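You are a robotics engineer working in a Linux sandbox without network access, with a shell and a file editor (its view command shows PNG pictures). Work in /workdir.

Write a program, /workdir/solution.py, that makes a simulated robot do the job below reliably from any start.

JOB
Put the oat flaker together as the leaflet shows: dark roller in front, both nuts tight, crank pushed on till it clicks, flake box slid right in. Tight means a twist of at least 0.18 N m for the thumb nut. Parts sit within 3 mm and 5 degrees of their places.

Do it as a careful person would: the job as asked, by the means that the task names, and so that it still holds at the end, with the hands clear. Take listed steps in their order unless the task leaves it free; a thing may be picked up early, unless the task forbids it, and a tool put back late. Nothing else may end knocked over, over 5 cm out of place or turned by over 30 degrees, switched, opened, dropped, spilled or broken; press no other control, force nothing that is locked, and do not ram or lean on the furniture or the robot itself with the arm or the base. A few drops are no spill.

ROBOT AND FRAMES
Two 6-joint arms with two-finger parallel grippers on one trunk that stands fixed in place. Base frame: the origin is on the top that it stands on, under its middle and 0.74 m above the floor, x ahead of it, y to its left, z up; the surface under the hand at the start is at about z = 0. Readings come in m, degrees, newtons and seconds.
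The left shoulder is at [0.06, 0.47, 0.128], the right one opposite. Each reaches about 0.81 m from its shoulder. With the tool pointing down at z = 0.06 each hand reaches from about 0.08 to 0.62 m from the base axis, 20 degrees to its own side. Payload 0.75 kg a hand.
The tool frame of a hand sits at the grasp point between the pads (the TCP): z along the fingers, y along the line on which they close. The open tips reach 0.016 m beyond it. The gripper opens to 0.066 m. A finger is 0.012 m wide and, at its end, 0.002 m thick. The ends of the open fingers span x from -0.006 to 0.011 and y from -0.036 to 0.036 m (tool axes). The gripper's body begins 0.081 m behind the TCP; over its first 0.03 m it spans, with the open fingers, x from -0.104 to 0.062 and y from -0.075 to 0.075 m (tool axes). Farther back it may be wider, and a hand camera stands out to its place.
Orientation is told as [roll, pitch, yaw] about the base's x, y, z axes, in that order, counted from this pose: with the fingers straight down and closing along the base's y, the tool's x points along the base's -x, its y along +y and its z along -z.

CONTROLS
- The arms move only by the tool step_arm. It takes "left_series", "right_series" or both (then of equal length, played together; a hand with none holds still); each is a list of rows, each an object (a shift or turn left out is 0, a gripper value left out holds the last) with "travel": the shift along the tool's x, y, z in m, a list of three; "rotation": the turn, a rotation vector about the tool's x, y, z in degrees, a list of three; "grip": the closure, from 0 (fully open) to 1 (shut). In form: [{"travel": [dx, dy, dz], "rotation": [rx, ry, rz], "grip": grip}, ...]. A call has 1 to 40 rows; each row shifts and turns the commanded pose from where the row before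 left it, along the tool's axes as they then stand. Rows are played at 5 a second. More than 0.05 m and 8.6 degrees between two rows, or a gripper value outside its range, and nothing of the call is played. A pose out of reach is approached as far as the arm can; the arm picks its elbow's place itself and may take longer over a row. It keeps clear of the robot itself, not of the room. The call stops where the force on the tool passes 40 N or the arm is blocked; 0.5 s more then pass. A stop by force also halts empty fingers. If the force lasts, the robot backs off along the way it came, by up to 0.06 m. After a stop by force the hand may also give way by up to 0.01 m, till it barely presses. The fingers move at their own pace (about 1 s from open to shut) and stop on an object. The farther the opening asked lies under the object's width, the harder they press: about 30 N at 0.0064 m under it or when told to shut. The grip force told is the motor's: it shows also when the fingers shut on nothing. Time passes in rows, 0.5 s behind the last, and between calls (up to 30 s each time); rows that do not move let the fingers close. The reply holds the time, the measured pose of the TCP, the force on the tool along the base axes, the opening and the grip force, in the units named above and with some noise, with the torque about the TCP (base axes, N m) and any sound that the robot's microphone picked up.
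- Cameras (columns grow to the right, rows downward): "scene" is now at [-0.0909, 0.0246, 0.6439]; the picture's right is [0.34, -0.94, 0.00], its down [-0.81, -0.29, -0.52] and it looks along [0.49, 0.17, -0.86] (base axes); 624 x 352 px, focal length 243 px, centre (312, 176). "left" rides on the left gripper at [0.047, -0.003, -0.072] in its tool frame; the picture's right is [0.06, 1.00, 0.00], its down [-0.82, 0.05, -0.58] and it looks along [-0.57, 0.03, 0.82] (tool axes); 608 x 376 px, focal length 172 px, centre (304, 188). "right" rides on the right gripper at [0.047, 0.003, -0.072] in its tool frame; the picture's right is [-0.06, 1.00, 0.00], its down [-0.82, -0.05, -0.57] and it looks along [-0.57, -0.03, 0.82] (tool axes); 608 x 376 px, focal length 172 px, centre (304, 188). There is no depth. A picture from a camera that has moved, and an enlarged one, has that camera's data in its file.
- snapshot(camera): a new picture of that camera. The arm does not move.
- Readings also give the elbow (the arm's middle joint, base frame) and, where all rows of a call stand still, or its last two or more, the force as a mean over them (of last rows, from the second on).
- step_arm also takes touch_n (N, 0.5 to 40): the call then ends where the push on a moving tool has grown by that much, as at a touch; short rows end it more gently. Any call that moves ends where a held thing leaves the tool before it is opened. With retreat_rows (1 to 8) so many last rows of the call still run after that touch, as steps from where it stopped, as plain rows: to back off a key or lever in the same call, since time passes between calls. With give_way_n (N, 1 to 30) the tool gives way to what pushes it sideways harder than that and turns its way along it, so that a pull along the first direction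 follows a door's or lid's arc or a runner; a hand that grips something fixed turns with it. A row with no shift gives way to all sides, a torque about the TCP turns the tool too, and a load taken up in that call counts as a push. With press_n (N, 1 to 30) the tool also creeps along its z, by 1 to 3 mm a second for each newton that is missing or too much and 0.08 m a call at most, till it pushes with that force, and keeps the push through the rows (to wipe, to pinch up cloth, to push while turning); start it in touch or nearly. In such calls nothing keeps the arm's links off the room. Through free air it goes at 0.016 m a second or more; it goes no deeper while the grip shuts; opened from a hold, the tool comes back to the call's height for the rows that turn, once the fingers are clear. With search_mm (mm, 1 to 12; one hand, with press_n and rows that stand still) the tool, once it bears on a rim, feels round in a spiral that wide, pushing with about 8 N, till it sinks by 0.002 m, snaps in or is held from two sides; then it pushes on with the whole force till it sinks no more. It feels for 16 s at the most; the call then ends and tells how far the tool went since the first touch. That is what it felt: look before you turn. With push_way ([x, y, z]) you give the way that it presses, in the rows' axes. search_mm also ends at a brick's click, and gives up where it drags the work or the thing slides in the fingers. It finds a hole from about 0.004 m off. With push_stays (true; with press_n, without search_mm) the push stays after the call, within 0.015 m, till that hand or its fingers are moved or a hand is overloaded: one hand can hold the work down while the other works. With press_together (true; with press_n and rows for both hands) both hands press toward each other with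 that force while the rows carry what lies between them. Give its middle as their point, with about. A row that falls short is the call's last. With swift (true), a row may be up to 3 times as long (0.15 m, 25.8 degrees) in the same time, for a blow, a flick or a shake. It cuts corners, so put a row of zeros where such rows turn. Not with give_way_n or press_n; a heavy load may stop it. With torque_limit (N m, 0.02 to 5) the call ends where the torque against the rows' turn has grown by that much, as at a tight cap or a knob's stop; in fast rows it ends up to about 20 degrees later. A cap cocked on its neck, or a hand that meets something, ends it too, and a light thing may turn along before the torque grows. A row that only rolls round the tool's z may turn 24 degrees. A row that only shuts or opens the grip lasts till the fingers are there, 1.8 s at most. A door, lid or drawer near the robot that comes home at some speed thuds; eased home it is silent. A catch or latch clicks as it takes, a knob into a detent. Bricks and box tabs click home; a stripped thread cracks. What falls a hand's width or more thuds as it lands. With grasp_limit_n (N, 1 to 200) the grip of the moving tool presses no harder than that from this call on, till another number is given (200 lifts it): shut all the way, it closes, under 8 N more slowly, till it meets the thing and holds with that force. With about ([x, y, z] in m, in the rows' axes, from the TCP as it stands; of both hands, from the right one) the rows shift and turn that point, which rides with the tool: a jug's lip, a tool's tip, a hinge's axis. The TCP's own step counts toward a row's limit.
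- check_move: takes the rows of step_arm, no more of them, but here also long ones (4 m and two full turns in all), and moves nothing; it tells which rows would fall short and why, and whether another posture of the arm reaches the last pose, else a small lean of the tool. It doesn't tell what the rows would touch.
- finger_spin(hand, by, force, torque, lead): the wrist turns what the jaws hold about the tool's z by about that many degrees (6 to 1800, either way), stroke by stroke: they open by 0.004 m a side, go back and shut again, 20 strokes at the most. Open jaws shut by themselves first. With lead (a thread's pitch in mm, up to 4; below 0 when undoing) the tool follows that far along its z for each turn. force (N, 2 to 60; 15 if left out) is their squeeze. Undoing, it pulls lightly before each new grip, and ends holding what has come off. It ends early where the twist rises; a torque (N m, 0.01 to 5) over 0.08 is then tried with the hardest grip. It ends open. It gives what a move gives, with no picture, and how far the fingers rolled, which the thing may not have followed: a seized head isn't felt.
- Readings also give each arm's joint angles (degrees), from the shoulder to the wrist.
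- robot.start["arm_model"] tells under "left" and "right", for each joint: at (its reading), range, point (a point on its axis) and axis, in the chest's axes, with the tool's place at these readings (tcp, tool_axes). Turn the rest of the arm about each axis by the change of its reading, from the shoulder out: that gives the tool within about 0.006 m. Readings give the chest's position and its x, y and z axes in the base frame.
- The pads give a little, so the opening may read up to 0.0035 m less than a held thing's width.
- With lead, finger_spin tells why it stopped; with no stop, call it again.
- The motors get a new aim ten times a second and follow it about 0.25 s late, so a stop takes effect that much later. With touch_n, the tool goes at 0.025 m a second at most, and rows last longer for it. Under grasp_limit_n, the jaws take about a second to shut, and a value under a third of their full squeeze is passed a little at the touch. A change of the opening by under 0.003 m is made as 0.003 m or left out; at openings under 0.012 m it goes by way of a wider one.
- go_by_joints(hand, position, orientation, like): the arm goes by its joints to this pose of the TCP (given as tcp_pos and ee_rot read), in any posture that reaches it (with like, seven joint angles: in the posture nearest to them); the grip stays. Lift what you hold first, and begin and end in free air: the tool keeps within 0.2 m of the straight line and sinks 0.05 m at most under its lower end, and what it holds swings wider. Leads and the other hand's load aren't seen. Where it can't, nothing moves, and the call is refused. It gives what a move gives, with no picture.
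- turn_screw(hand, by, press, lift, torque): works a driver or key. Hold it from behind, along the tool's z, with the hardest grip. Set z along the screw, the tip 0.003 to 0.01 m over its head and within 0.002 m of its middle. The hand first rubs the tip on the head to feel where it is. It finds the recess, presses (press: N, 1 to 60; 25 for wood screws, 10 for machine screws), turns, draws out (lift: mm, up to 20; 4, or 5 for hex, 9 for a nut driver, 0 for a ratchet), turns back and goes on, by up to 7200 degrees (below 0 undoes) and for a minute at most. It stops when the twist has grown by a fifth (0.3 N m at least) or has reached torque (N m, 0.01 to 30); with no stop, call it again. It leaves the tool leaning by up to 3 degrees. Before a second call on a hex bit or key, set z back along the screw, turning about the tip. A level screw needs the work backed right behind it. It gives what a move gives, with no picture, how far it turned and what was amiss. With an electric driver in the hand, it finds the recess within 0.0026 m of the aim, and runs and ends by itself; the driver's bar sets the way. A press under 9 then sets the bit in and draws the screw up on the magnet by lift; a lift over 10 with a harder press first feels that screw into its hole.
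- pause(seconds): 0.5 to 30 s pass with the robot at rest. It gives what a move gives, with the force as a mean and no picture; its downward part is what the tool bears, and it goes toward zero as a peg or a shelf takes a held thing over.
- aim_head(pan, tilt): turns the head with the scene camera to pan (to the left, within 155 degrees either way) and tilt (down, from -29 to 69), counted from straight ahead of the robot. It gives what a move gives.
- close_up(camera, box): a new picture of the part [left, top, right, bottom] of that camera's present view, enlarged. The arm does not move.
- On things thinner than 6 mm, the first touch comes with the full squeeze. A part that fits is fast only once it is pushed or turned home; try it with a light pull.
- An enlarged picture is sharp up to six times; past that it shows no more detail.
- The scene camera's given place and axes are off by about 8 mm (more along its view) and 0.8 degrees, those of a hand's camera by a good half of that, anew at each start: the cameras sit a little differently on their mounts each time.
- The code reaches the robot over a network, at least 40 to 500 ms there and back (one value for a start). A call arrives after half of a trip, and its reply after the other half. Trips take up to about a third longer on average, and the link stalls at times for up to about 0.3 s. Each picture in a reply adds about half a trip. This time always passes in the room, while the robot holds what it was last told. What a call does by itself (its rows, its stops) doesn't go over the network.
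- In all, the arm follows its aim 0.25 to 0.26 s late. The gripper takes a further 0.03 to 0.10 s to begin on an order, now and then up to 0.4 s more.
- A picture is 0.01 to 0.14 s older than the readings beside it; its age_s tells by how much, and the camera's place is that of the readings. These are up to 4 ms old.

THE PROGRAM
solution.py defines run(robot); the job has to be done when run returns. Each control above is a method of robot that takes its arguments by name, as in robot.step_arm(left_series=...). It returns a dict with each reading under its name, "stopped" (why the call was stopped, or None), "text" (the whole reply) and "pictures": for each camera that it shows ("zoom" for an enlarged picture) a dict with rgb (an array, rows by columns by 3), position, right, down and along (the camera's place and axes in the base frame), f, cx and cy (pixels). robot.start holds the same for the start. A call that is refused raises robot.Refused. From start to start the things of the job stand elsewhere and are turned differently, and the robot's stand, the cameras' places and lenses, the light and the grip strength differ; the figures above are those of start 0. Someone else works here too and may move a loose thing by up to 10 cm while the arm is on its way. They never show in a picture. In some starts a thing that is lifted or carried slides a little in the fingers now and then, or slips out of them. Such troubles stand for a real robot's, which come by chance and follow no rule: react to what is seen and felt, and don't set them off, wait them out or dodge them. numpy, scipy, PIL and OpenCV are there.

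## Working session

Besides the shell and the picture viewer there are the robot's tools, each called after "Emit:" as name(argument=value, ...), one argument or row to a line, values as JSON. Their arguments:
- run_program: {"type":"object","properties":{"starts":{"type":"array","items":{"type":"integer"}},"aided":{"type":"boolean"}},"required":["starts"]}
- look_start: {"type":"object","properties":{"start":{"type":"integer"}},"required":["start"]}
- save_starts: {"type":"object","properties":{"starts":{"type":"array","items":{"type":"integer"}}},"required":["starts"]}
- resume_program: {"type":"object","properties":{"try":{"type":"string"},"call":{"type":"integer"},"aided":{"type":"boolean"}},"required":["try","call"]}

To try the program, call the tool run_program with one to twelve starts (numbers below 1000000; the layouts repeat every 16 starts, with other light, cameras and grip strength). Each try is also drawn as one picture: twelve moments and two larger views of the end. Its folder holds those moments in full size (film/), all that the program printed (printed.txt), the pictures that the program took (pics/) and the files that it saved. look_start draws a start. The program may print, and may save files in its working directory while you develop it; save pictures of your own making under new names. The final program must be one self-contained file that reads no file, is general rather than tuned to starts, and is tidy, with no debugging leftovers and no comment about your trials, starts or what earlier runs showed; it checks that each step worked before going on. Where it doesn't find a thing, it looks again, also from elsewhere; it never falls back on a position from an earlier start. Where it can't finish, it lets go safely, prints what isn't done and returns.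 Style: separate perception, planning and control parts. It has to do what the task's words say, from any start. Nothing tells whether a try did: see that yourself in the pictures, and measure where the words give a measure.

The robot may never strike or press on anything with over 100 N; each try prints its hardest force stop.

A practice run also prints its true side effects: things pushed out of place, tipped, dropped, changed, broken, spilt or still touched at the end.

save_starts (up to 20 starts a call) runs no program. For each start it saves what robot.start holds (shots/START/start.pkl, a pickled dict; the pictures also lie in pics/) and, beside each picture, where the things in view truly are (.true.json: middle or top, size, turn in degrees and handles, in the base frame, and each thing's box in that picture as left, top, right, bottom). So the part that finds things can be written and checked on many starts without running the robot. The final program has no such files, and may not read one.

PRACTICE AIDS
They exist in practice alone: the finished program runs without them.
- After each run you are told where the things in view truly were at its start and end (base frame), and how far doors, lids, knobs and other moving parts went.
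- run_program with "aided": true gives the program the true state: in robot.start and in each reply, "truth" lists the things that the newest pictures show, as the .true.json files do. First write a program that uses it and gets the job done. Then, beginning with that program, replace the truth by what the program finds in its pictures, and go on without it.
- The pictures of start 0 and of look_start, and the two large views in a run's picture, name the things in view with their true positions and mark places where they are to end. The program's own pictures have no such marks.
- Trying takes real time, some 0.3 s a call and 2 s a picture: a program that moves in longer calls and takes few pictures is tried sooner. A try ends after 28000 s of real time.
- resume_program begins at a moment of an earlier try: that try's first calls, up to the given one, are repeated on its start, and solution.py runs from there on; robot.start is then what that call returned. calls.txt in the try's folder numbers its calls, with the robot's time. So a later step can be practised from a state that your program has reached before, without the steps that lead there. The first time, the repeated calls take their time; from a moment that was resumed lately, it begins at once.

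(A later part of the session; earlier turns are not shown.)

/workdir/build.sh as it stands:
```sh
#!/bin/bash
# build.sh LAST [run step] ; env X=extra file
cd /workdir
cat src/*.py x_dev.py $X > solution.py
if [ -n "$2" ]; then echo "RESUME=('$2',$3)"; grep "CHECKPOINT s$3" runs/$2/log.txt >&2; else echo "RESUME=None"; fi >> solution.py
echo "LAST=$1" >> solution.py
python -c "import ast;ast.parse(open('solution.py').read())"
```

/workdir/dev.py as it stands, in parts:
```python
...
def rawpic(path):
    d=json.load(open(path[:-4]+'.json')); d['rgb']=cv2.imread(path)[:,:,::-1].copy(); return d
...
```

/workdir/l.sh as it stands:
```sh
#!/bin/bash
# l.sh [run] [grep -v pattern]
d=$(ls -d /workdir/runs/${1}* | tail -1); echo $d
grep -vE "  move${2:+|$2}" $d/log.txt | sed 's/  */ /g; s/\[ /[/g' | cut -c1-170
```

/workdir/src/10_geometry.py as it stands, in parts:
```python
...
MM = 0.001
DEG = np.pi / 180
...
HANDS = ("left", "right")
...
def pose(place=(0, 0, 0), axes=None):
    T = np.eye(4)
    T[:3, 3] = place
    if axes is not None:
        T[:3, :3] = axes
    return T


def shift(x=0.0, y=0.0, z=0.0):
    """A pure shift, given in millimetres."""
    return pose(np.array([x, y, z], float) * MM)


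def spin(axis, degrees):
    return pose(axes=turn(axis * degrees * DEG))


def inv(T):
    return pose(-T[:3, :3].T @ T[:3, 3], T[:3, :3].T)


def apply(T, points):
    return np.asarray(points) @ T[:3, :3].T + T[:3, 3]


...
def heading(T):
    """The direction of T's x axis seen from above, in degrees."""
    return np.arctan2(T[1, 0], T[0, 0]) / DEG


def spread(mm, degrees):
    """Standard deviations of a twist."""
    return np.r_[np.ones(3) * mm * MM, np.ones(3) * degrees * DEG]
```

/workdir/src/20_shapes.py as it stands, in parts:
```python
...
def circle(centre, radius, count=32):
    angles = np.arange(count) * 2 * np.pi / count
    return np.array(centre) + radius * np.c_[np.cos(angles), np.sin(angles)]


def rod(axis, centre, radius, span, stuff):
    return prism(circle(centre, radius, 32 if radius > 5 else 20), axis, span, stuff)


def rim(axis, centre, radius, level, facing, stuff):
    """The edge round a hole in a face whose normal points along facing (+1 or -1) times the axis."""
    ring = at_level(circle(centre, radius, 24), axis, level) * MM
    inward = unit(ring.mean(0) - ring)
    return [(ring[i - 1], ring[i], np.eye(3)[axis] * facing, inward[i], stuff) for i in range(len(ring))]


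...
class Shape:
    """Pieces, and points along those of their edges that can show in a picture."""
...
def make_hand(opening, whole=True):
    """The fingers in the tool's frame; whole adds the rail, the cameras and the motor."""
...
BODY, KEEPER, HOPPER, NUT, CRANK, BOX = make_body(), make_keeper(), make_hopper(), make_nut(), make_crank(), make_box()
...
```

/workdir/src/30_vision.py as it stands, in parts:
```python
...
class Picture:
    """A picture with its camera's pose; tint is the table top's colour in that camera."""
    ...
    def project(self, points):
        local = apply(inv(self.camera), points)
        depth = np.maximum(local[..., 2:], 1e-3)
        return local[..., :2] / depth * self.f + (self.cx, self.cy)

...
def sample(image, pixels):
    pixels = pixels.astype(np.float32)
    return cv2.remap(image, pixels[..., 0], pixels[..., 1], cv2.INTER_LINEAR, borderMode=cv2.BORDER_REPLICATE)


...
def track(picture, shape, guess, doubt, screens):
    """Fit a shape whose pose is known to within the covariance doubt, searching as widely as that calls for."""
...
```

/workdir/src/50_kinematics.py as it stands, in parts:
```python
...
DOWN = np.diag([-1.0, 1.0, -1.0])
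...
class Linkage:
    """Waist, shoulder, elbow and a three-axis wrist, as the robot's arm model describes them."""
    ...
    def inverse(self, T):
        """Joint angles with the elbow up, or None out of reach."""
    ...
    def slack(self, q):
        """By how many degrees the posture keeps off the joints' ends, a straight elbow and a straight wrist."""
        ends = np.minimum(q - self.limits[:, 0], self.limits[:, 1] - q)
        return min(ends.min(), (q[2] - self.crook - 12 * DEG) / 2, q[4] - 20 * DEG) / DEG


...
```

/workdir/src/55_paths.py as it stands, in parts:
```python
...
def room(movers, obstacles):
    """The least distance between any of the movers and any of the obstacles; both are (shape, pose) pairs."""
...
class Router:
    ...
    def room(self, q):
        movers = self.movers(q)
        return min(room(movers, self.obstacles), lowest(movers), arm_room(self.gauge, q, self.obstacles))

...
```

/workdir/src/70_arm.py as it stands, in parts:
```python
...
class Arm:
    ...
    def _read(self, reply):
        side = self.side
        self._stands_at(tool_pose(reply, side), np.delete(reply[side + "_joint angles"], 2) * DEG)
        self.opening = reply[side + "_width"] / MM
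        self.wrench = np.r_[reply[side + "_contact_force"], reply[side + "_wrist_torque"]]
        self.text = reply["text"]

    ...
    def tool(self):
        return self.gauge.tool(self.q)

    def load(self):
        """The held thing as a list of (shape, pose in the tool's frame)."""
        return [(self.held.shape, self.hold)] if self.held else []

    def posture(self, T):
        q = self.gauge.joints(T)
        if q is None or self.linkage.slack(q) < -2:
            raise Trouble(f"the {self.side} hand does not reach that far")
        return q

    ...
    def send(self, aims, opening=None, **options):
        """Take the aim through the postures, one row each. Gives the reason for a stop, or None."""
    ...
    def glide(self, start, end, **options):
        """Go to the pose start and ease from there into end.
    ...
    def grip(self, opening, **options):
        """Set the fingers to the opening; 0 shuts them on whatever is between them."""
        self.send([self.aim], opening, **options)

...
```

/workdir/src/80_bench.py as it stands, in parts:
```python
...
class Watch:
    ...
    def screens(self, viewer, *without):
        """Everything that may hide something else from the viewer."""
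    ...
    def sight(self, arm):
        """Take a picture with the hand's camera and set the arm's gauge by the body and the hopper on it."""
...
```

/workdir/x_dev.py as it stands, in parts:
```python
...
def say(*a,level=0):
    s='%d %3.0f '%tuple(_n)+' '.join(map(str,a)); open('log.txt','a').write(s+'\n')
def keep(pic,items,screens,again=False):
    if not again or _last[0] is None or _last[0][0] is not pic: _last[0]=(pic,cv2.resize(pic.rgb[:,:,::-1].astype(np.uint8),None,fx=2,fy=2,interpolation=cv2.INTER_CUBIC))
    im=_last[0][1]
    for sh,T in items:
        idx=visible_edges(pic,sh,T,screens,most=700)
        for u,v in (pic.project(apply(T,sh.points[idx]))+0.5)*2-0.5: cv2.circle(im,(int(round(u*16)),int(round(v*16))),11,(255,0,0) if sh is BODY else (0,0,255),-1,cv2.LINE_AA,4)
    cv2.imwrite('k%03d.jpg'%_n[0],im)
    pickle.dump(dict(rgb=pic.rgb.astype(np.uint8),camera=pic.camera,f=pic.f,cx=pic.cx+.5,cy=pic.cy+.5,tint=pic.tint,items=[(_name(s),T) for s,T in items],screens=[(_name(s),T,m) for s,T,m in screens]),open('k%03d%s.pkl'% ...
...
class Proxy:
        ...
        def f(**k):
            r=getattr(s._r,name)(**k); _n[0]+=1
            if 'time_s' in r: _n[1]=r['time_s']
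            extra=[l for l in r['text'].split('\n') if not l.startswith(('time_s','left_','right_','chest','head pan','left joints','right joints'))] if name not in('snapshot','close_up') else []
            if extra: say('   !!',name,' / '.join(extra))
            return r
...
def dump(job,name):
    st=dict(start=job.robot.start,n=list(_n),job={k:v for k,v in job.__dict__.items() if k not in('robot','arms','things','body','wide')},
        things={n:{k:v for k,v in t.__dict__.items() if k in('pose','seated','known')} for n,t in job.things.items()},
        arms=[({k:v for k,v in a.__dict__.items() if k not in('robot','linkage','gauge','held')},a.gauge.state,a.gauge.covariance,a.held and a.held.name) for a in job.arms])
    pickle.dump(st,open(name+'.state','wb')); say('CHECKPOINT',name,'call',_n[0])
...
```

```bash
cd /workdir && cat dev.py | head -40; cat > t10.py <<'EOF'
from dev import *
import pickle
st=pickle.load(open('shots/4/start.pkl','rb'))
L=[Linkage(st,s) for s in HANDS]
def tools(body,x,psi,lam,yaw,z,s): 
    F=body@shift(x,0,z)@spin(Z,psi)@spin(Y,lam)@spin(Z,yaw)@spin(X,180)
    return [F@shift(-2,0,-12)@spin(Z,a) for a in (-s,0,s)]
for bx,by in ((320,0),(373,38),(365,-52),(380,0)):
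  body=shift(bx,by); obs=[(HOPPER,body@shift(z=152)),(BODY,body)]
  for yaws in ((0,180),range(0,360,15)):
    res=[]
    for l in L:
      for psi in range(0,360,15):
        for lam in range(0,29,2):
          T=tools(body,76,psi,lam,0,174,24)[1]; q=l.inverse(T)
          if q is None or (q[2]-l.crook)/DEG<16: continue
          for yaw in yaws:
            ts=tools(body,76,psi,lam,yaw,164,24); qs=[l.inverse(T) for T in ts]
            if any(q is None for q in qs) or min(l.slack(q) for q in qs)<2: continue
            c=min(room([(make_hand(33),T)],obs[:1]) for T in ts)/MM
            o=[(Shape.__new__(Shape),0)]
            res.append((round(c,1),lam,psi,yaw))
          break
    print(bx,by,len(yaws),sorted(res,key=lambda r:-min(r[0],3.5)+r[1]*.1)[:7])
EOF
time python t10.py
```

```text
import glob, json, pickle, sys
for _f in sorted(glob.glob('/workdir/src/*.py')):
    exec(compile(open(_f).read(),_f,'exec'))
np.set_printoptions(precision=4,suppress=True,linewidth=170)
def rawpic(path):
    d=json.load(open(path[:-4]+'.json')); d['rgb']=cv2.imread(path)[:,:,::-1].copy(); return d
def loadpic(path,**k): return Picture(rawpic(path),**k)
def draw(pic,items,scale=2,screens=()):
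    im=cv2.resize(pic.rgb[:,:,::-1].astype(np.uint8),None,fx=scale,fy=scale,interpolation=cv2.INTER_CUBIC)
    cols=[(0,0,255),(255,0,255),(0,255,255),(255,128,0),(0,255,0)]
    for k,(sh,T) in enumerate(items):
        idx=visible_edges(pic,sh,T,screens,most=3000)
        for u,v in (pic.project(apply(T,sh.points[idx]))+0.5)*scale-0.5:
            cv2.circle(im,(int(round(u*16)),int(round(v*16))),12,cols[k%5],-1,cv2.LINE_AA,4)
    return im
def mont(ims,nc,out):
    h=max(i.shape[0] for i in ims); w=max(i.shape[1] for i in ims); nr=(len(ims)+nc-1)//nc
    M=np.zeros((nr*h,nc*w,3),np.uint8)
    for k,i in enumerate(ims): M[k//nc*h:k//nc*h+i.shape[0],k%nc*w:k%nc*w+i.shape[1]]=i
    cv2.imwrite(out,M)
def fmt(tw): return '[%6.1f %6.1f %6.1f | %5.2f %5.2f %5.2f]'%tuple(np.r_[tw[:3]/MM,tw[3:]/DEG])
320 0 2 [(np.float64(1.8), 16, 285, 180), (np.float64(1.5), 16, 75, 180), (np.float64(0.9), 16, 75, 0), (np.float64(0.9), 16, 285, 0), (np.float64(0.7), 24, 60, 180), (np.float64(0.7), 24, 300, 180), (np.float64(-1.2), 14, 90, 0)]
320 0 24 [(np.float64(1.2), 10, 120, 60), (np.float64(1.2), 10, 120, 240), (np.float64(1.2), 10, 240, 120), (np.float64(1.2), 10, 240, 300), (np.float64(1.8), 16, 285, 180), (np.float64(1.5), 16, 75, 180), (np.float64(0.7), 12, 135, 45)]
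373 38 2 [(np.float64(1.2), 20, 75, 180), (np.float64(0.0), 20, 75, 0), (np.float64(-1.6), 16, 90, 0), (np.float64(-2.2), 16, 90, 180), (np.float64(-4.2), 14, 105, 0), (np.float64(-5.3), 12, 120, 0), (np.float64(-4.9), 16, 180, 0)]
373 38 24 [(np.float64(0.7), 12, 135, 45), (np.float64(0.6), 12, 120, 60), (np.float64(0.6), 12, 120, 240), (np.float64(1.2), 20, 75, 180), (np.float64(0.0), 12, 150, 30), (np.float64(-0.1), 14, 105, 60), (np.float64(-0.1), 14, 105, 75)]
365 -52 2 [(np.float64(1.3), 14, 285, 0), (np.float64(1.2), 14, 285, 180), (np.float64(1.0), 22, 300, 180), (np.float64(-0.9), 10, 180, 0), (np.float64(-1.0), 10, 270, 180), (np.float64(-1.4), 10, 270, 0), (np.float64(-0.4), 22, 300, 0)]
365 -52 24 [(np.float64(2.0), 8, 210, 330), (np.float64(1.9), 8, 225, 315), (np.float64(1.9), 8, 240, 120), (np.float64(1.8), 8, 240, 300), (np.float64(1.8), 8, 255, 105), (np.float64(1.8), 8, 255, 285), (np.float64(1.7), 8, 255, 300)]
380 0 2 [(np.float64(-2.3), 26, 90, 0), (np.float64(-2.4), 26, 270, 0), (np.float64(-2.8), 26, 270, 180), (np.float64(-3.0), 26, 90, 180), (np.float64(-6.4), 22, 105, 0), (np.float64(-6.5), 22, 255, 0), (np.float64(-8.4), 20, 120, 0)]
380 0 24 [(np.float64(-1.7), 20, 135, 45), (np.float64(-1.9), 20, 120, 60), (np.float64(-1.9), 20, 120, 240), (np.float64(-1.9), 20, 240, 120), (np.float64(-1.9), 20, 240, 300), (np.float64(-2.0), 20, 225, 315), (np.float64(-1.5), 26, 90, 165)]
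real	0m3.633s
user	0m3.076s
sys	0m0.096s
```

```bash
cd /workdir && cat > x_n3.py <<'EOF'
def extra(job):
    arm=job.arms[1]; thing=arm.held; hold=arm.hold; body=job.body.pose; arm.held=None
    F=body@shift(-76,0,156+6+15.5)@pose(axes=DOWN)
    P=lambda a,up=0: pose(up*MM*Z)@F@shift(-2)@spin(Z,a)
    def rep(tag):
        T=inv(body)@arm.tool()@shift(2); say(tag,'pads',T[:3,3]/MM,'yaw %.1f'%heading(T),'w %.1f'%arm.opening,arm.wrench,'lag',((arm.aim-arm.q)/DEG))
    rep('start')
    arm.grip(34); arm.glide(P(-24,8),P(-24)); rep('glide')
    arm.send([arm.posture(P(-24))]); rep('relax')
    def strokes(n,shut=21,**o):
        rows=[]
        for i in range(n): rows+=[{'grip':1-shut/66},{'rotation':[0,0,24]},{'rotation':[0,0,24]},{'grip':1-32/66},{'rotation':[0,0,-24]},{'rotation':[0,0,-24]}]
        r=job.robot.step_arm(right_series=rows,**o); arm._read(r); rep('strokes'); return r['stopped']
    def look():
        pic=job.sight(arm); T=body@shift(-76,0,160); f=track(pic,NUT,T,np.diag((spread(.3,1)*[1,1,12,1,1,1])**2),job.screens(arm,thing)); say('nut at',(inv(body)@f.pose)[:3,3]/MM,'%.2f'%f.support,f.count); keep(pic,[(NUT,f.pose)],job.screens(arm,thing),again=True)
    look()
    for k in range(12):
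        stop=strokes(6,torque_limit=0.2); look()
        dump(job,'s%d'%(10+k))
        if stop: break
        d=arm.posture(P(-24))-arm.q; d[5]=0
        arm.send([arm.aim+0.4*d])
EOF
X=x_n3.py ./build.sh 5 020_start4 8
```

```text
244 254 CHECKPOINT s8 call 244
```

Emit:
resume_program(
  try="020_start4",
  call=244,
)

```text
start 4: the program ran to its end; ended at 422 s after 41 calls; force stops 0; side effects: none; picture: runs/024_start4/film.png
truly, at the start (base frame, m): dark drive roller middle [0.196, 0.213, 0.026], turned 149.0 degrees; pale roller middle [0.266, 0.181, 0.026], turned 149.0 degrees; bearing keeper middle [0.436, 0.141, 0.024], turned 146.0 degrees; bearing keeper middle [0.441, 0.252, 0.024], turned -124.0 degrees; hopper middle [0.483, -0.176, 0.028], turned 34.0 degrees; flake box middle [0.245, 0.432, 0.022], turned 158.0 degrees; thumb nut middle [0.221, -0.276, 0.007], turned -100.0 degrees; thumb nut middle [0.327, -0.26, 0.007], turned 83.0 degrees; crank middle [0.272, -0.161, 0.01], turned -22.0 degrees; roller rest middle [0.232, 0.201, 0.006], turned -121.0 degrees
truly, at the end (base frame, m): dark drive roller middle [0.301, -0.01, 0.098], turned -180.0 degrees; pale roller middle [0.339, -0.001, 0.098], turned -180.0 degrees; bearing keeper middle [0.321, 0.04, 0.128], turned 90.0 degrees; bearing keeper middle [0.32, -0.041, 0.128], turned 90.0 degrees; hopper middle [0.32, 0.0, 0.18], turned -90.0 degrees; flake box middle [0.245, 0.432, 0.022], turned 158.0 degrees; thumb nut middle [0.244, 0.0, 0.165], turned -8.0 degrees; thumb nut middle [0.327, -0.26, 0.007], turned 83.0 degrees; crank middle [0.272, -0.161, 0.01], turned -22.0 degrees; roller rest middle [0.232, 0.201, 0.006], turned -121.0 degrees
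```

```bash
cd /workdir && ./l.sh "" "sight|CHECK" | cut -c1-400
```

```text
/workdir/runs/024_start4
245 254 start pads [-77.79 0.89 183.22] yaw -179.6 w 24.0 [3.2 8.4 4.8 -0.05 0.01 0. ] lag [-0.1 -0.7 0.69 0.01 -0.31 0.05]
247 259 glide pads [-77.22 -0.53 178.25] yaw -156.1 w 34.0 [2.7 7.5 2. -0.12 -0.01 -0.04] lag [-0.12 -1.1 0.3 0.2 -0.2 -0.22]
248 260 relax pads [-75.82 -0.4 175.55] yaw -156.2 w 34.0 [0.7 1.7 0.2 0.01 -0.03 -0.02] lag [0.01 0.04 -0.43 -0.07 0.5 -0.15]
249 260 nut at [-76.18 0.02 163.49] 0.89 130
250 273 strokes pads [-75.71 -1.4 176.48] yaw -156.9 w 32.0 [0.8 2.1 0.7 -0.05 0.09 0.02] lag [0.02 0.1 -0.36 0.06 0.21 -0.83]
251 273 nut at [-76.31 0.02 163.36] 0.95 130
253 287 strokes pads [-75.51 -1. 178.51] yaw -156.1 w 32.1 [-0.2 -0.2 -0.4 0.05 -0.03 -0.02] lag [0.08 0.25 -0.34 -0.02 0.27 -0.02]
254 287 nut at [-76.39 -0.2 163.35] 0.91 130
256 300 strokes pads [-76.04 -0.71 178.51] yaw -156.5 w 32.1 [-1.7 -2.4 -1.5 0.12 -0.04 0. ] lag [0.03 0.39 -0.5 0.01 0.42 -0.51]
257 300 nut at [-76.32 -0.07 162.3 ] 0.89 130
259 313 strokes pads [-75.76 -0.56 178.97] yaw -156.7 w 32.1 [0.2 -1. -0.7 0.07 -0.03 0.01] lag [0.03 0.45 -0.43 -0.01 0.38 -0.69]
260 313 nut at [-76.18 -0.01 161.7 ] 0.87 130
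262 327 strokes pads [-75.65 -0.57 178.72] yaw -156.7 w 32.0 [-1.1 -4.3 -2.9 0.07 -0.06 0. ] lag [0.09 0.46 -0.37 -0.17 0.27 -0.63]
263 327 nut at [-76.28 0.02 161.56] 0.90 130
265 340 strokes pads [-75.41 -0.43 179.37] yaw -156.7 w 31.5 [-0.2 -2. -0.7 0.06 0. 0. ] lag [0.11 0.49 -0.2 -0.15 0.2 -0.64]
266 340 nut at [-76.24 -0.09 161.08] 0.96 130
268 354 strokes pads [-76.04 0.19 178.94] yaw -156.2 w 32.1 [-0.1 -1. -1. 0.11 -0.01 -0.01] lag [-0. 0.53 -0.2 -0.12 0.35 -0.26]
269 354 nut at [-76.24 0.01 160.5 ] 0.95 130
271 368 strokes pads [-75.94 -0.63 177.71] yaw -156.7 w 32.0 [-1.1 -2.3 -0.8 0.02 0.01 0. ] lag [0.05 0.41 -0.13 -0.22 0.13 -0.69]
272 368 nut at [-76. -0.02 159.5 ] 0.87 130
274 381 strokes pads [-74.91 0. 177.61] yaw -156.7 w 32.1 [-1.5 2. 1. 0.03 0. 0.01] lag [0.01 0.37 -0.08 0.11 0.31 -0.62]
275 381 nut at [-76.41 0.08 159.71] 0.97 130
277 394 strokes pads [-75.55 -0.37 177.49] yaw -156.8 w 32.3 [0.7 0.9 1.2 -0.08 0.03 0.03] lag [0.08 0.32 -0.02 -0.17 0.16 -0.66]
278 394 nut at [-76. 0. 158.72] 0.85 130
280 408 strokes pads [-75.97 -0.46 176.11] yaw -156.5 w 32.1 [0.9 2.6 1. -0.1 0.01 -0.01] lag [-0.04 0.45 -0.51 0.07 0.53 -0.5 ]
281 408 nut at [-76. 0.11 158.25] 0.86 130
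283 420 strokes pads [-75.84 -0.4 176.76] yaw -156.7 w 32.1 [-1.8 -2.5 -0.6 0.07 -0.01 -0.01] lag [-0.02 0.43 -0.49 0.06 0.57 -0.65]
284 420 nut at [-76.02 -0.01 157.9 ] 0.92 130
```

```bash
cd /workdir && cat > x_n4.py <<'EOF'
def extra(job):
    arm=job.arms[1]; thing=job.things['first nut']; body=job.body.pose; arm.held=None
    F=body@shift(-76,0,156+5+15.5)@pose(axes=DOWN)
    P=lambda a,up=0: pose(up*MM*Z)@F@shift(-2)@spin(Z,a)
    def rep(tag):
        T=inv(body)@arm.tool()@shift(2); say(tag,'pads',T[:3,3]/MM,'yaw %.1f'%heading(T),'w %.1f'%arm.opening,arm.wrench,'lag %.2f'%((arm.aim-arm.q)[5]/DEG))
    def look():
        pic=job.sight(arm); T=body@shift(-76,0,160); f=track(pic,NUT,T,np.diag((spread(.3,1)*[1,1,12,1,1,1])**2),job.screens(arm,thing)); say('nut at',(inv(body)@f.pose)[:3,3]/MM,'%.2f'%f.support,f.count); keep(pic,[(NUT,f.pose)],job.screens(arm,thing),again=True)
    e5=np.eye(6)[5]*arm.linkage.sense*DEG
    def go(rows,**o):
        r=job.robot.step_arm(right_series=rows,**o); arm._read(r); return r['stopped']
    R=lambda a:{'rotation':[0,0,a]}
    n=0
    for k in range(30):
        stop=go([{'grip':1-21/66},R(24),R(24),{},{}]); rep('stroke %d'%k)
        go([{'grip':1-32/66},R(-24),R(-24),{}])
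        if k%4==3: look()
        if abs(arm.wrench[5])>0.2: n+=1
        if k==8: dump(job,'s22')
EOF
X=x_n4.py ./build.sh 5 024_start4 21
```

```text
284 420 CHECKPOINT s21 call 284
```

Emit:
resume_program(
  try="024_start4",
  call=284,
)

```text
start 4: the program ran to its end; ended at 527 s after 68 calls; force stops 2, the hardest at 47 N; side effects: none; picture: runs/025_start4/film.png
truly, at the start (base frame, m): dark drive roller middle [0.196, 0.213, 0.026], turned 149.0 degrees; pale roller middle [0.266, 0.181, 0.026], turned 149.0 degrees; bearing keeper middle [0.436, 0.141, 0.024], turned 146.0 degrees; bearing keeper middle [0.441, 0.252, 0.024], turned -124.0 degrees; hopper middle [0.483, -0.176, 0.028], turned 34.0 degrees; flake box middle [0.245, 0.432, 0.022], turned 158.0 degrees; thumb nut middle [0.221, -0.276, 0.007], turned -100.0 degrees; thumb nut middle [0.327, -0.26, 0.007], turned 83.0 degrees; crank middle [0.272, -0.161, 0.01], turned -22.0 degrees; roller rest middle [0.232, 0.201, 0.006], turned -121.0 degrees
truly, at the end (base frame, m): dark drive roller middle [0.301, -0.01, 0.098], turned -180.0 degrees; pale roller middle [0.339, -0.001, 0.098], turned -180.0 degrees; bearing keeper middle [0.321, 0.04, 0.128], turned 90.0 degrees; bearing keeper middle [0.32, -0.041, 0.128], turned 90.0 degrees; hopper middle [0.32, 0.0, 0.18], turned -90.0 degrees; flake box middle [0.245, 0.432, 0.022], turned 158.0 degrees; thumb nut middle [0.244, 0.0, 0.164], turned -151.0 degrees; thumb nut middle [0.327, -0.26, 0.007], turned 83.0 degrees; crank middle [0.272, -0.161, 0.01], turned -22.0 degrees; roller rest middle [0.232, 0.201, 0.006], turned -121.0 degrees
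```

```bash
cd /workdir && ./l.sh "" "sight" | cut -c1-400
```

```text
/workdir/runs/025_start4
286 423 stroke 0 pads [-76.37 0.69 176.38] yaw 156.8 w 24.3 [-2.3 -4.4 0. 0.19 -0.15 0.03] lag -47.22
288 426 stroke 1 pads [-77.71 1.42 176.61] yaw 156.8 w 24.1 [-0.1 3.3 1.3 -0.17 0.17 0.03] lag -47.38
290 430 stroke 2 pads [-77.72 1.65 176.8 ] yaw 156.9 w 24.1 [0.5 2.1 0.9 -0.07 0.08 0.04] lag -47.29
292 434 stroke 3 pads [-79.33 2.03 177.63] yaw 157.6 w 24.8 [-1.2 0.4 0.2 -0.05 0.14 0.18] lag -46.68
294 436 nut at [-76.01 0.13 157.74] 0.84 130
295 438 stroke 4 pads [-74.39 0. 177.99] yaw 157.1 w 25.0 [1.1 0.2 5.9 -0.03 0.01 0.22] lag -46.87
297 442 stroke 5 pads [-73.61 -0.23 177.58] yaw 157.1 w 25.0 [0.1 -3.5 1.2 0.1 -0.01 0.21] lag -46.74
299 445 stroke 6 pads [-75.52 0.49 177.07] yaw 157.2 w 25.0 [-0.2 -3.2 0.7 0.1 -0.04 0.17] lag -46.75
301 448 stroke 7 pads [-75.02 0.29 177.17] yaw 157.0 w 25.0 [0.7 2.8 5.1 0.02 0. 0.22] lag -46.88
303 450 nut at [-76.04 0.18 157.49] 0.78 130
304 452 stroke 8 pads [-75.31 0.27 177.53] yaw 157.3 w 25.0 [0.5 -1.1 -0.2 0.1 -0.01 0.22] lag -46.78
305 454 CHECKPOINT s22 call 305
306 456 stroke 9 pads [-79.32 1.93 177.72] yaw 157.5 w 24.8 [-0.6 1.8 0.2 -0.01 0.06 0.12] lag -46.94
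308 459 stroke 10 pads [-75.42 0.55 177.71] yaw 157.2 w 25.0 [0.9 1.3 4.5 -0.04 0. 0.2 ] lag -46.80
310 463 !! step_arm stopped in row 5 (right hand): the held thing left the tool; the commanded pose is now the measured one
310 463 stroke 11 pads [-86.33 4.94 177.88] yaw 157.7 w 21.6 [0.6 3.5 1.3 -0.07 0. -0.01] lag -47.39
312 464 nut at [-76.32 0.07 157.89] 0.86 110
313 467 stroke 12 pads [-89.1 5.08 177.95] yaw 158.3 w 19.9 [-1.2 0.1 -0.5 -0.06 0.09 0.02] lag -47.05
315 469 !! step_arm stops so far: 1, the hardest at 40 N / stopped in row 1 (right hand): the force on the tool passed its limit at 40 N (the readings are from after the 
315 469 stroke 13 pads [-87.9 1.02 177.74] yaw -155.3 w 32.5 [0.5 -1.8 4. 0. 0.02 -0.04] lag -0.40
316 470 !! step_arm stops so far: 2, the hardest at 47 N / stopped in row 4 (right hand): the force on the tool passed its limit at 47 N (the readings are from after the 
317 472 !! step_arm stops so far: 2, the hardest at 47 N
317 472 stroke 14 pads [-92.49 -10.77 178.59] yaw -159.7 w 20.7 [-0.9 -4.3 -2.2 0.11 -0.05 0.01] lag -4.62
318 474 !! step_arm stops so far: 2, the hardest at 47 N
319 476 !! step_arm stops so far: 2, the hardest at 47 N
319 476 stroke 15 pads [-92.99 -9.98 178.4 ] yaw -159.5 w 20.7 [-0.6 0.9 0.9 0. -0.02 0. ] lag -4.48
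320 477 !! step_arm stops so far: 2, the hardest at 47 N
321 477 nut at [-75.93 -0.04 157.22] 0.90 96
322 480 !! step_arm stops so far: 2, the hardest at 47 N
322 480 stroke 16 pads [-92.33 -10.64 178.06] yaw -159.5 w 20.9 [-0.8 -3.2 -2.1 0.07 0. 0.04] lag -4.42
323 481 !! step_arm stops so far: 2, the hardest at 47 N
324 483 !! step_arm stops so far: 2, the hardest at 47 N
324 483 stroke 17 pads [-92.27 -10.6 178.29] yaw -159.9 w 20.9 [0.1 -2.9 -0.2 0.04 -0.01 0.03] lag -4.83
325 484 !! step_arm stops so far: 2, the hardest at 47 N
326 486 !! step_arm stops so far: 2, the hardest at 47 N
326 486 stroke 18 pads [-92.08 -10.79 178.02] yaw -159.7 w 20.9 [-0.2 -1. -0.7 -0.01 -0.02 0.02] lag -4.58
327 488 !! step_arm stops so far: 2, the hardest at 47 N
328 490 !! step_arm stops so far: 2, the hardest at 47 N
328 490 stroke 19 pads [-92.58 -10.7 178.13] yaw -159.6 w 20.9 [0.1 -0.4 0.5 0.05 0.05 0.04] lag -4.54
329 491 !! step_arm stops so far: 2, the hardest at 47 N
330 491 nut at [-75.86 -0.12 157.25] 0.89 98
331 494 !! step_arm stops so far: 2, the hardest at 47 N
331 494 stroke 20 pads [-93.31 -10.28 177.69] yaw -159.9 w 20.9 [1.7 -0.8 -0.7 0.11 -0.05 0.02] lag -4.93
332 495 !! step_arm stops so far: 2, the hardest at 47 N
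333 497 !! step_arm stops so far: 2, the hardest at 47 N
333 497 stroke 21 pads [-93.33 -10.37 177.78] yaw -159.6 w 20.9 [-0.6 -4.1 -2.8 0.09 -0.03 0.02] lag -4.62
334 498 !! step_arm stops so far: 2, the hardest at 47 N
335 500 !! step_arm stops so far: 2, the hardest at 47 N
335 500 stroke 22 pads [-93.52 -10.65 177.99] yaw -159.6 w 21.1 [-0.2 -2.7 -0.9 0.1 -0.04 0. ] lag -4.64
336 502 !! step_arm stops so far: 2, the hardest at 47 N
337 504 !! step_arm stops so far: 2, the hardest at 47 N
337 504 stroke 23 pads [-93.32 -10.75 178.39] yaw -159.5 w 21.1 [-1.3 -2.6 -2.2 0.04 -0.04 0.01] lag -4.52
338 505 !! step_arm stops so far: 2, the hardest at 47 N
339 505 nut at [-76.45 -0.11 157.18] 0.98 98
340 508 !! step_arm stops so far: 2, the hardest at 47 N
340 508 stroke 24 pads [-92.75 -10.8 178.37] yaw -159.6 w 21.1 [0.8 2.9 0. -0.08 0.01 0. ] lag -4.59
341 509 !! step_arm stops so far: 2, the hardest at 47 N
342 511 !! step_arm stops so far: 2, the hardest at 47 N
342 511 stroke 25 pads [-93.6 -10.46 177.95] yaw -159.7 w 21.1 [0.2 -1.4 -1.3 0.04 0.02 -0.02] lag -4.78
343 512 !! step_arm stops so far: 2, the hardest at 47 N
344 514 !! step_arm stops so far: 2, the hardest at 47 N
344 514 stroke 26 pads [-92.61 -10.66 178.15] yaw -159.5 w 21.1 [-0.1 0.2 0.8 0. 0. 0.01] lag -4.50
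345 516 !! step_arm stops so far: 2, the hardest at 47 N
346 518 !! step_arm stops so far: 2, the hardest at 47 N
346 518 stroke 27 pads [-93.21 -10.57 179.77] yaw -159.7 w 21.1 [-1.2 -2.9 -1.7 0.05 -0.05 0. ] lag -4.71
347 519 !! step_arm stops so far: 2, the hardest at 47 N
348 519 nut at [-75.85 -0.13 157.07] 0.96 95
349 522 !! step_arm stops so far: 2, the hardest at 47 N
349 522 stroke 28 pads [-92.26 -10.92 179.42] yaw -159.7 w 21.1 [0.4 1.5 0.4 -0.07 -0.01 0.04] lag -4.61
350 523 !! step_arm stops so far: 2, the hardest at 47 N
351 525 !! step_arm stops so far: 2, the hardest at 47 N
351 525 stroke 29 pads [-92.39 -10.09 179.22] yaw -159.6 w 21.1 [0.9 0.9 0.4 -0.05 0.02 -0.03] lag -4.54
352 527 !! step_arm stops so far: 2, the hardest at 47 N
```

```bash
cd /workdir && cat > x_n4.py <<'EOF'
def extra(job):
    arm=job.arms[1]; thing=job.things['first nut']; body=job.body.pose; arm.held=None
    def rep(tag):
        T=inv(body)@arm.tool()@shift(2); say(tag,'pads',T[:3,3]/MM,'yaw %.1f'%heading(T),'w %.1f'%arm.opening,arm.wrench,'lag %.2f'%((arm.aim-arm.q)[5]/DEG),[l for l in arm.text.split('\n') if 'right_finger' in l])
    def look():
        pic=job.sight(arm); T=body@shift(-76,0,160); f=track(pic,NUT,T,np.diag((spread(.3,1)*[1,1,12,1,1,1])**2),job.screens(arm,thing)); say('nut at',(inv(body)@f.pose)[:3,3]/MM,'%.2f'%f.support,f.count); keep(pic,[(NUT,f.pose)],job.screens(arm,thing),again=True)
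    e5=np.eye(6)[5]*arm.linkage.sense*DEG
    F=body@shift(-76,0,156+4+15.5)@pose(axes=DOWN)
    P=lambda a,up=0: pose(up*MM*Z)@F@shift(-3.5)@spin(Z,a)
    arm.glide(P(-20,8),P(-20)); rep('glide')
    arm.send([arm.posture(P(-20))]); rep('relax')
    arm.grip(0); rep('shut')
    for k in range(16):
        arm.send([arm.aim+e5*(1 if k<5 else 3)]*3); rep('more')
    arm.grip(33); look()
    r=job.robot.close_up(camera='right',box=[250,120,370,200])
EOF
X=x_n4.py ./build.sh 5 025_start4 22
```

```text
305 454 CHECKPOINT s22 call 305
```

Emit:
resume_program(
  try="025_start4",
  call=305,
)

```text
start 4: the program ran to its end; ended at 479 s after 23 calls; force stops 0; side effects: none; picture: runs/026_start4/film.png
truly, at the start (base frame, m): dark drive roller middle [0.196, 0.213, 0.026], turned 149.0 degrees; pale roller middle [0.266, 0.181, 0.026], turned 149.0 degrees; bearing keeper middle [0.436, 0.141, 0.024], turned 146.0 degrees; bearing keeper middle [0.441, 0.252, 0.024], turned -124.0 degrees; hopper middle [0.483, -0.176, 0.028], turned 34.0 degrees; flake box middle [0.245, 0.432, 0.022], turned 158.0 degrees; thumb nut middle [0.221, -0.276, 0.007], turned -100.0 degrees; thumb nut middle [0.327, -0.26, 0.007], turned 83.0 degrees; crank middle [0.272, -0.161, 0.01], turned -22.0 degrees; roller rest middle [0.232, 0.201, 0.006], turned -121.0 degrees
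truly, at the end (base frame, m): dark drive roller middle [0.301, -0.01, 0.098], turned -180.0 degrees; bearing keeper middle [0.321, 0.04, 0.128], turned 90.0 degrees; hopper middle [0.32, 0.0, 0.18], turned -90.0 degrees; flake box middle [0.245, 0.432, 0.022], turned 158.0 degrees; thumb nut middle [0.244, 0.0, 0.164], turned -155.0 degrees; thumb nut middle [0.327, -0.26, 0.007], turned 83.0 degrees; crank middle [0.272, -0.161, 0.01], turned -22.0 degrees; roller rest middle [0.232, 0.201, 0.006], turned -121.0 degrees
```

```bash
cd /workdir && ./l.sh "" "sight" | cut -c1-400
```

```text
/workdir/runs/026_start4
307 456 glide pads [-73.83 -0.71 175.16] yaw -159.9 w 32.0 [3.8 6.7 2.1 -0.13 -0.01 -0.06] lag -0.13 ['right_finger_force: 0.2']
308 457 relax pads [-73.22 -0.1 173.55] yaw -159.9 w 32.0 [2.3 4.9 4.9 -0.09 0.09 0.02] lag 0.27 ['right_finger_force: 0.0']
309 458 shut pads [-74.92 1.29 173.53] yaw -159.7 w 24.5 [-0.8 3.7 0.5 0.21 0.04 0.05] lag 0.20 ['right_finger_force: 32.9']
310 460 more pads [-74.92 1.29 173.53] yaw -159.8 w 24.5 [1.3 4.7 -0.2 -0.03 -0.04 0.12] lag 1.10 ['right_finger_force: 33.0']
311 461 more pads [-74.92 1.3 173.53] yaw -160.3 w 24.5 [0. 2.4 0.2 0.21 -0.11 0.32] lag 1.60 ['right_finger_force: 32.8']
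312 462 more pads [-75.03 1.23 173.53] yaw -161.3 w 24.5 [0.4 1.1 -0.8 0.23 -0.06 0.27] lag 1.59 ['right_finger_force: 33.1']
313 463 more pads [-75.14 1.16 173.53] yaw -162.3 w 24.5 [-0.4 0.7 -2.8 0.19 -0.1 0.28] lag 1.58 ['right_finger_force: 33.5']
314 464 more pads [-75.24 1.08 173.62] yaw -163.3 w 24.7 [-0.2 2.9 0.4 0. 0.03 0.32] lag 1.53 ['right_finger_force: 33.4']
315 466 more pads [-75.86 0.96 173.63] yaw -166.5 w 24.7 [-1.9 -0.1 -4.1 0.18 -0.12 0.25] lag 1.31 ['right_finger_force: 33.4']
316 467 more pads [-75.77 0.94 173.63] yaw -169.7 w 24.8 [0.5 1.7 0.3 0. 0.03 0.3 ] lag 1.13 ['right_finger_force: 33.2']
317 468 more pads [-75.68 0.92 173.62] yaw -172.6 w 24.8 [1. 4.8 0.1 -0.14 0.03 0.23] lag 1.23 ['right_finger_force: 32.6']
318 469 more pads [-75.58 0.91 173.72] yaw -176.1 w 24.8 [-1.4 -0.1 -0.6 0.17 0. 0.21] lag 0.76 ['right_finger_force: 33.2']
319 470 more pads [-75.27 0.78 173.71] yaw -179.1 w 24.7 [0.5 5.7 3.9 -0.18 0.08 0.16] lag 0.74 ['right_finger_force: 32.9']
320 472 more pads [-75.17 0.66 173.72] yaw 177.9 w 24.5 [3. 4.8 0.6 -0.1 0.05 0.06] lag 0.80 ['right_finger_force: 33.3']
321 473 more pads [-75.25 0.66 173.81] yaw 174.2 w 24.1 [-1.5 0. -7.9 0.16 -0.02 -0.03] lag 0.08 ['right_finger_force: 33.0']
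322 474 more pads [-75.04 0.52 173.82] yaw 171.8 w 24.0 [0.5 2.7 -1.4 -0.01 -0.04 0.06] lag 0.74 ['right_finger_force: 33.5']
323 475 more pads [-74.52 0.58 173.9 ] yaw 169.3 w 24.0 [0.4 2.7 0.3 -0.02 0.08 0.18] lag 1.24 ['right_finger_force: 33.2']
324 476 more pads [-74.31 0.44 173.9 ] yaw 166.8 w 24.0 [0.5 0.7 0.3 0.12 -0.1 0.36] lag 1.78 ['right_finger_force: 33.1']
325 478 more pads [-73.98 0.31 174. ] yaw 164.1 w 24.1 [-0.6 -1.9 0.1 0.16 -0.16 0.44] lag 2.12 ['right_finger_force: 32.7']
327 479 nut at [-76.43 0.23 157.56] 0.91 130
```

```bash
cd /workdir && ls runs/026_start4/pics | tail -4; ls runs/020_start4/pics | tail -5; grep -h "finger_force" -r runs/00[78]*/log.txt | head -3; python - <<'EOF'
import pickle,glob
st=pickle.load(open('shots/4/start.pkl','rb')); print(st.keys()); print(st['arm_model']['right']['range'])
EOF
```

```text
376_right.json
376_right.png
377_zoom.json
377_zoom.png
275_right.png
277_right.json
277_right.png
278_zoom.json
278_zoom.png
dict_keys(['stopped', 'text', 'time_s', 'left_tcp_pos', 'left_ee_rot', 'left_contact_force', 'left_wrist_torque', 'left_width', 'left_finger_force', 'left_joint angles', 'left_elbow', 'right_tcp_pos', 'right_ee_rot', 'right_contact_force', 'right_wrist_torque', 'right_width', 'right_finger_force', 'right_joint angles', 'right_elbow', 'chest position', 'chest axes', 'head pan, tilt', 'pictures', 'arm_model'])
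[[-175.0, 175.0], [-104.0, 70.0], [0.0, 0.0], [2.0, 178.0], [-175.0, 175.0], [-105.0, 126.0], [-175.0, 175.0]]grep: runs/00[78]*/log.txt: No such file or directory
```

```bash
cd /workdir && python - <<'EOF'
import cv2,numpy as np
a=cv2.imread('runs/026_start4/pics/377_zoom.png'); b=cv2.imread('runs/026_start4/pics/376_right.png'); print(a.shape,b.shape)
h=min(a.shape[0],b.shape[0]); cv2.imwrite('tmp/m.jpg',np.hstack([a[:h],b[:h]]))
EOF
```

```text
(376, 608, 3) (376, 608, 3)
```

View /workdir/tmp/m.jpg

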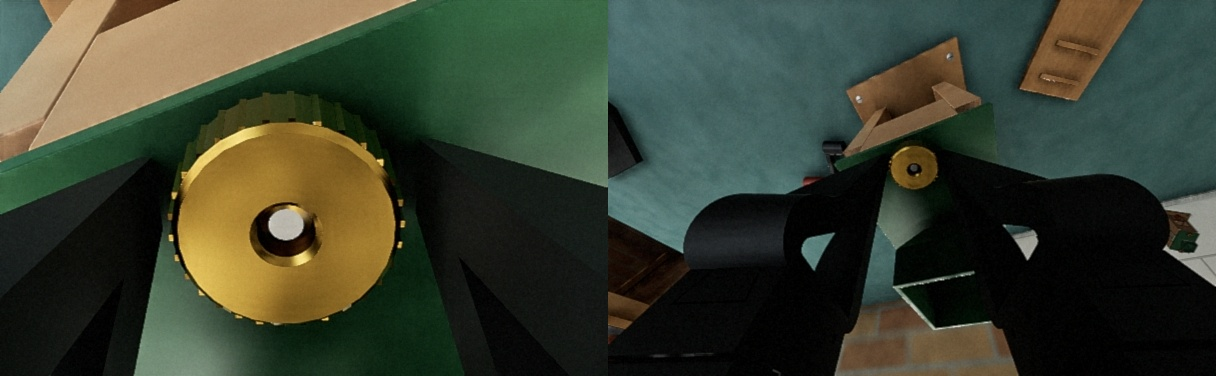

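```bash
cd /workdir && cat > t11.py <<'EOF'
from dev import *
k=pickle.load(open('runs/026_start4/k327b.pkl','rb')); z=rawpic('runs/026_start4/pics/377_zoom.png')
print({a:b for a,b in z.items() if a!='rgb'})
T=k['items'][0][1]; pic=Picture(z,k['camera'],k['tint'])
st=pickle.load(open('runs/025_start4/s22.state','rb')); body=st['things']['body']['pose']
T=body@shift(-76,0,157)
top=Shape([rod(2,(0,0),11.3,(13,14),'brass')],rim(2,(0,0),3.9,14,1,'brass')); 
# rectified view of the top face
g=np.stack(np.meshgrid(np.arange(-16,16,.05),np.arange(-16,16,.05)),2); P=apply(T,np.dstack([g,np.full(g.shape[:2],14.)])*MM)
im=sample(pic.rgb,pic.project(P))[:,:,::-1].astype(np.uint8).copy()
for r in range(2,15,2):
    for a in range(0,360,45): cv2.circle(im,(int(320+r*20*np.cos(a*DEG)),int(320+r*20*np.sin(a*DEG))),2,(0,0,255),-1)
cv2.imwrite('tmp/m.jpg',im)
EOF
python t11.py
```

```text
{'position': [0.2034, 0.0201, 0.2431], 'right': [0.4046, 0.9146, -0.0031], 'down': [0.7326, -0.322, 0.5996], 'along': [0.5473, -0.2448, -0.8004], 'f': 806.9, 'cx': 275.8, 'cy': 319.6, 'age_s': 0.097}
```

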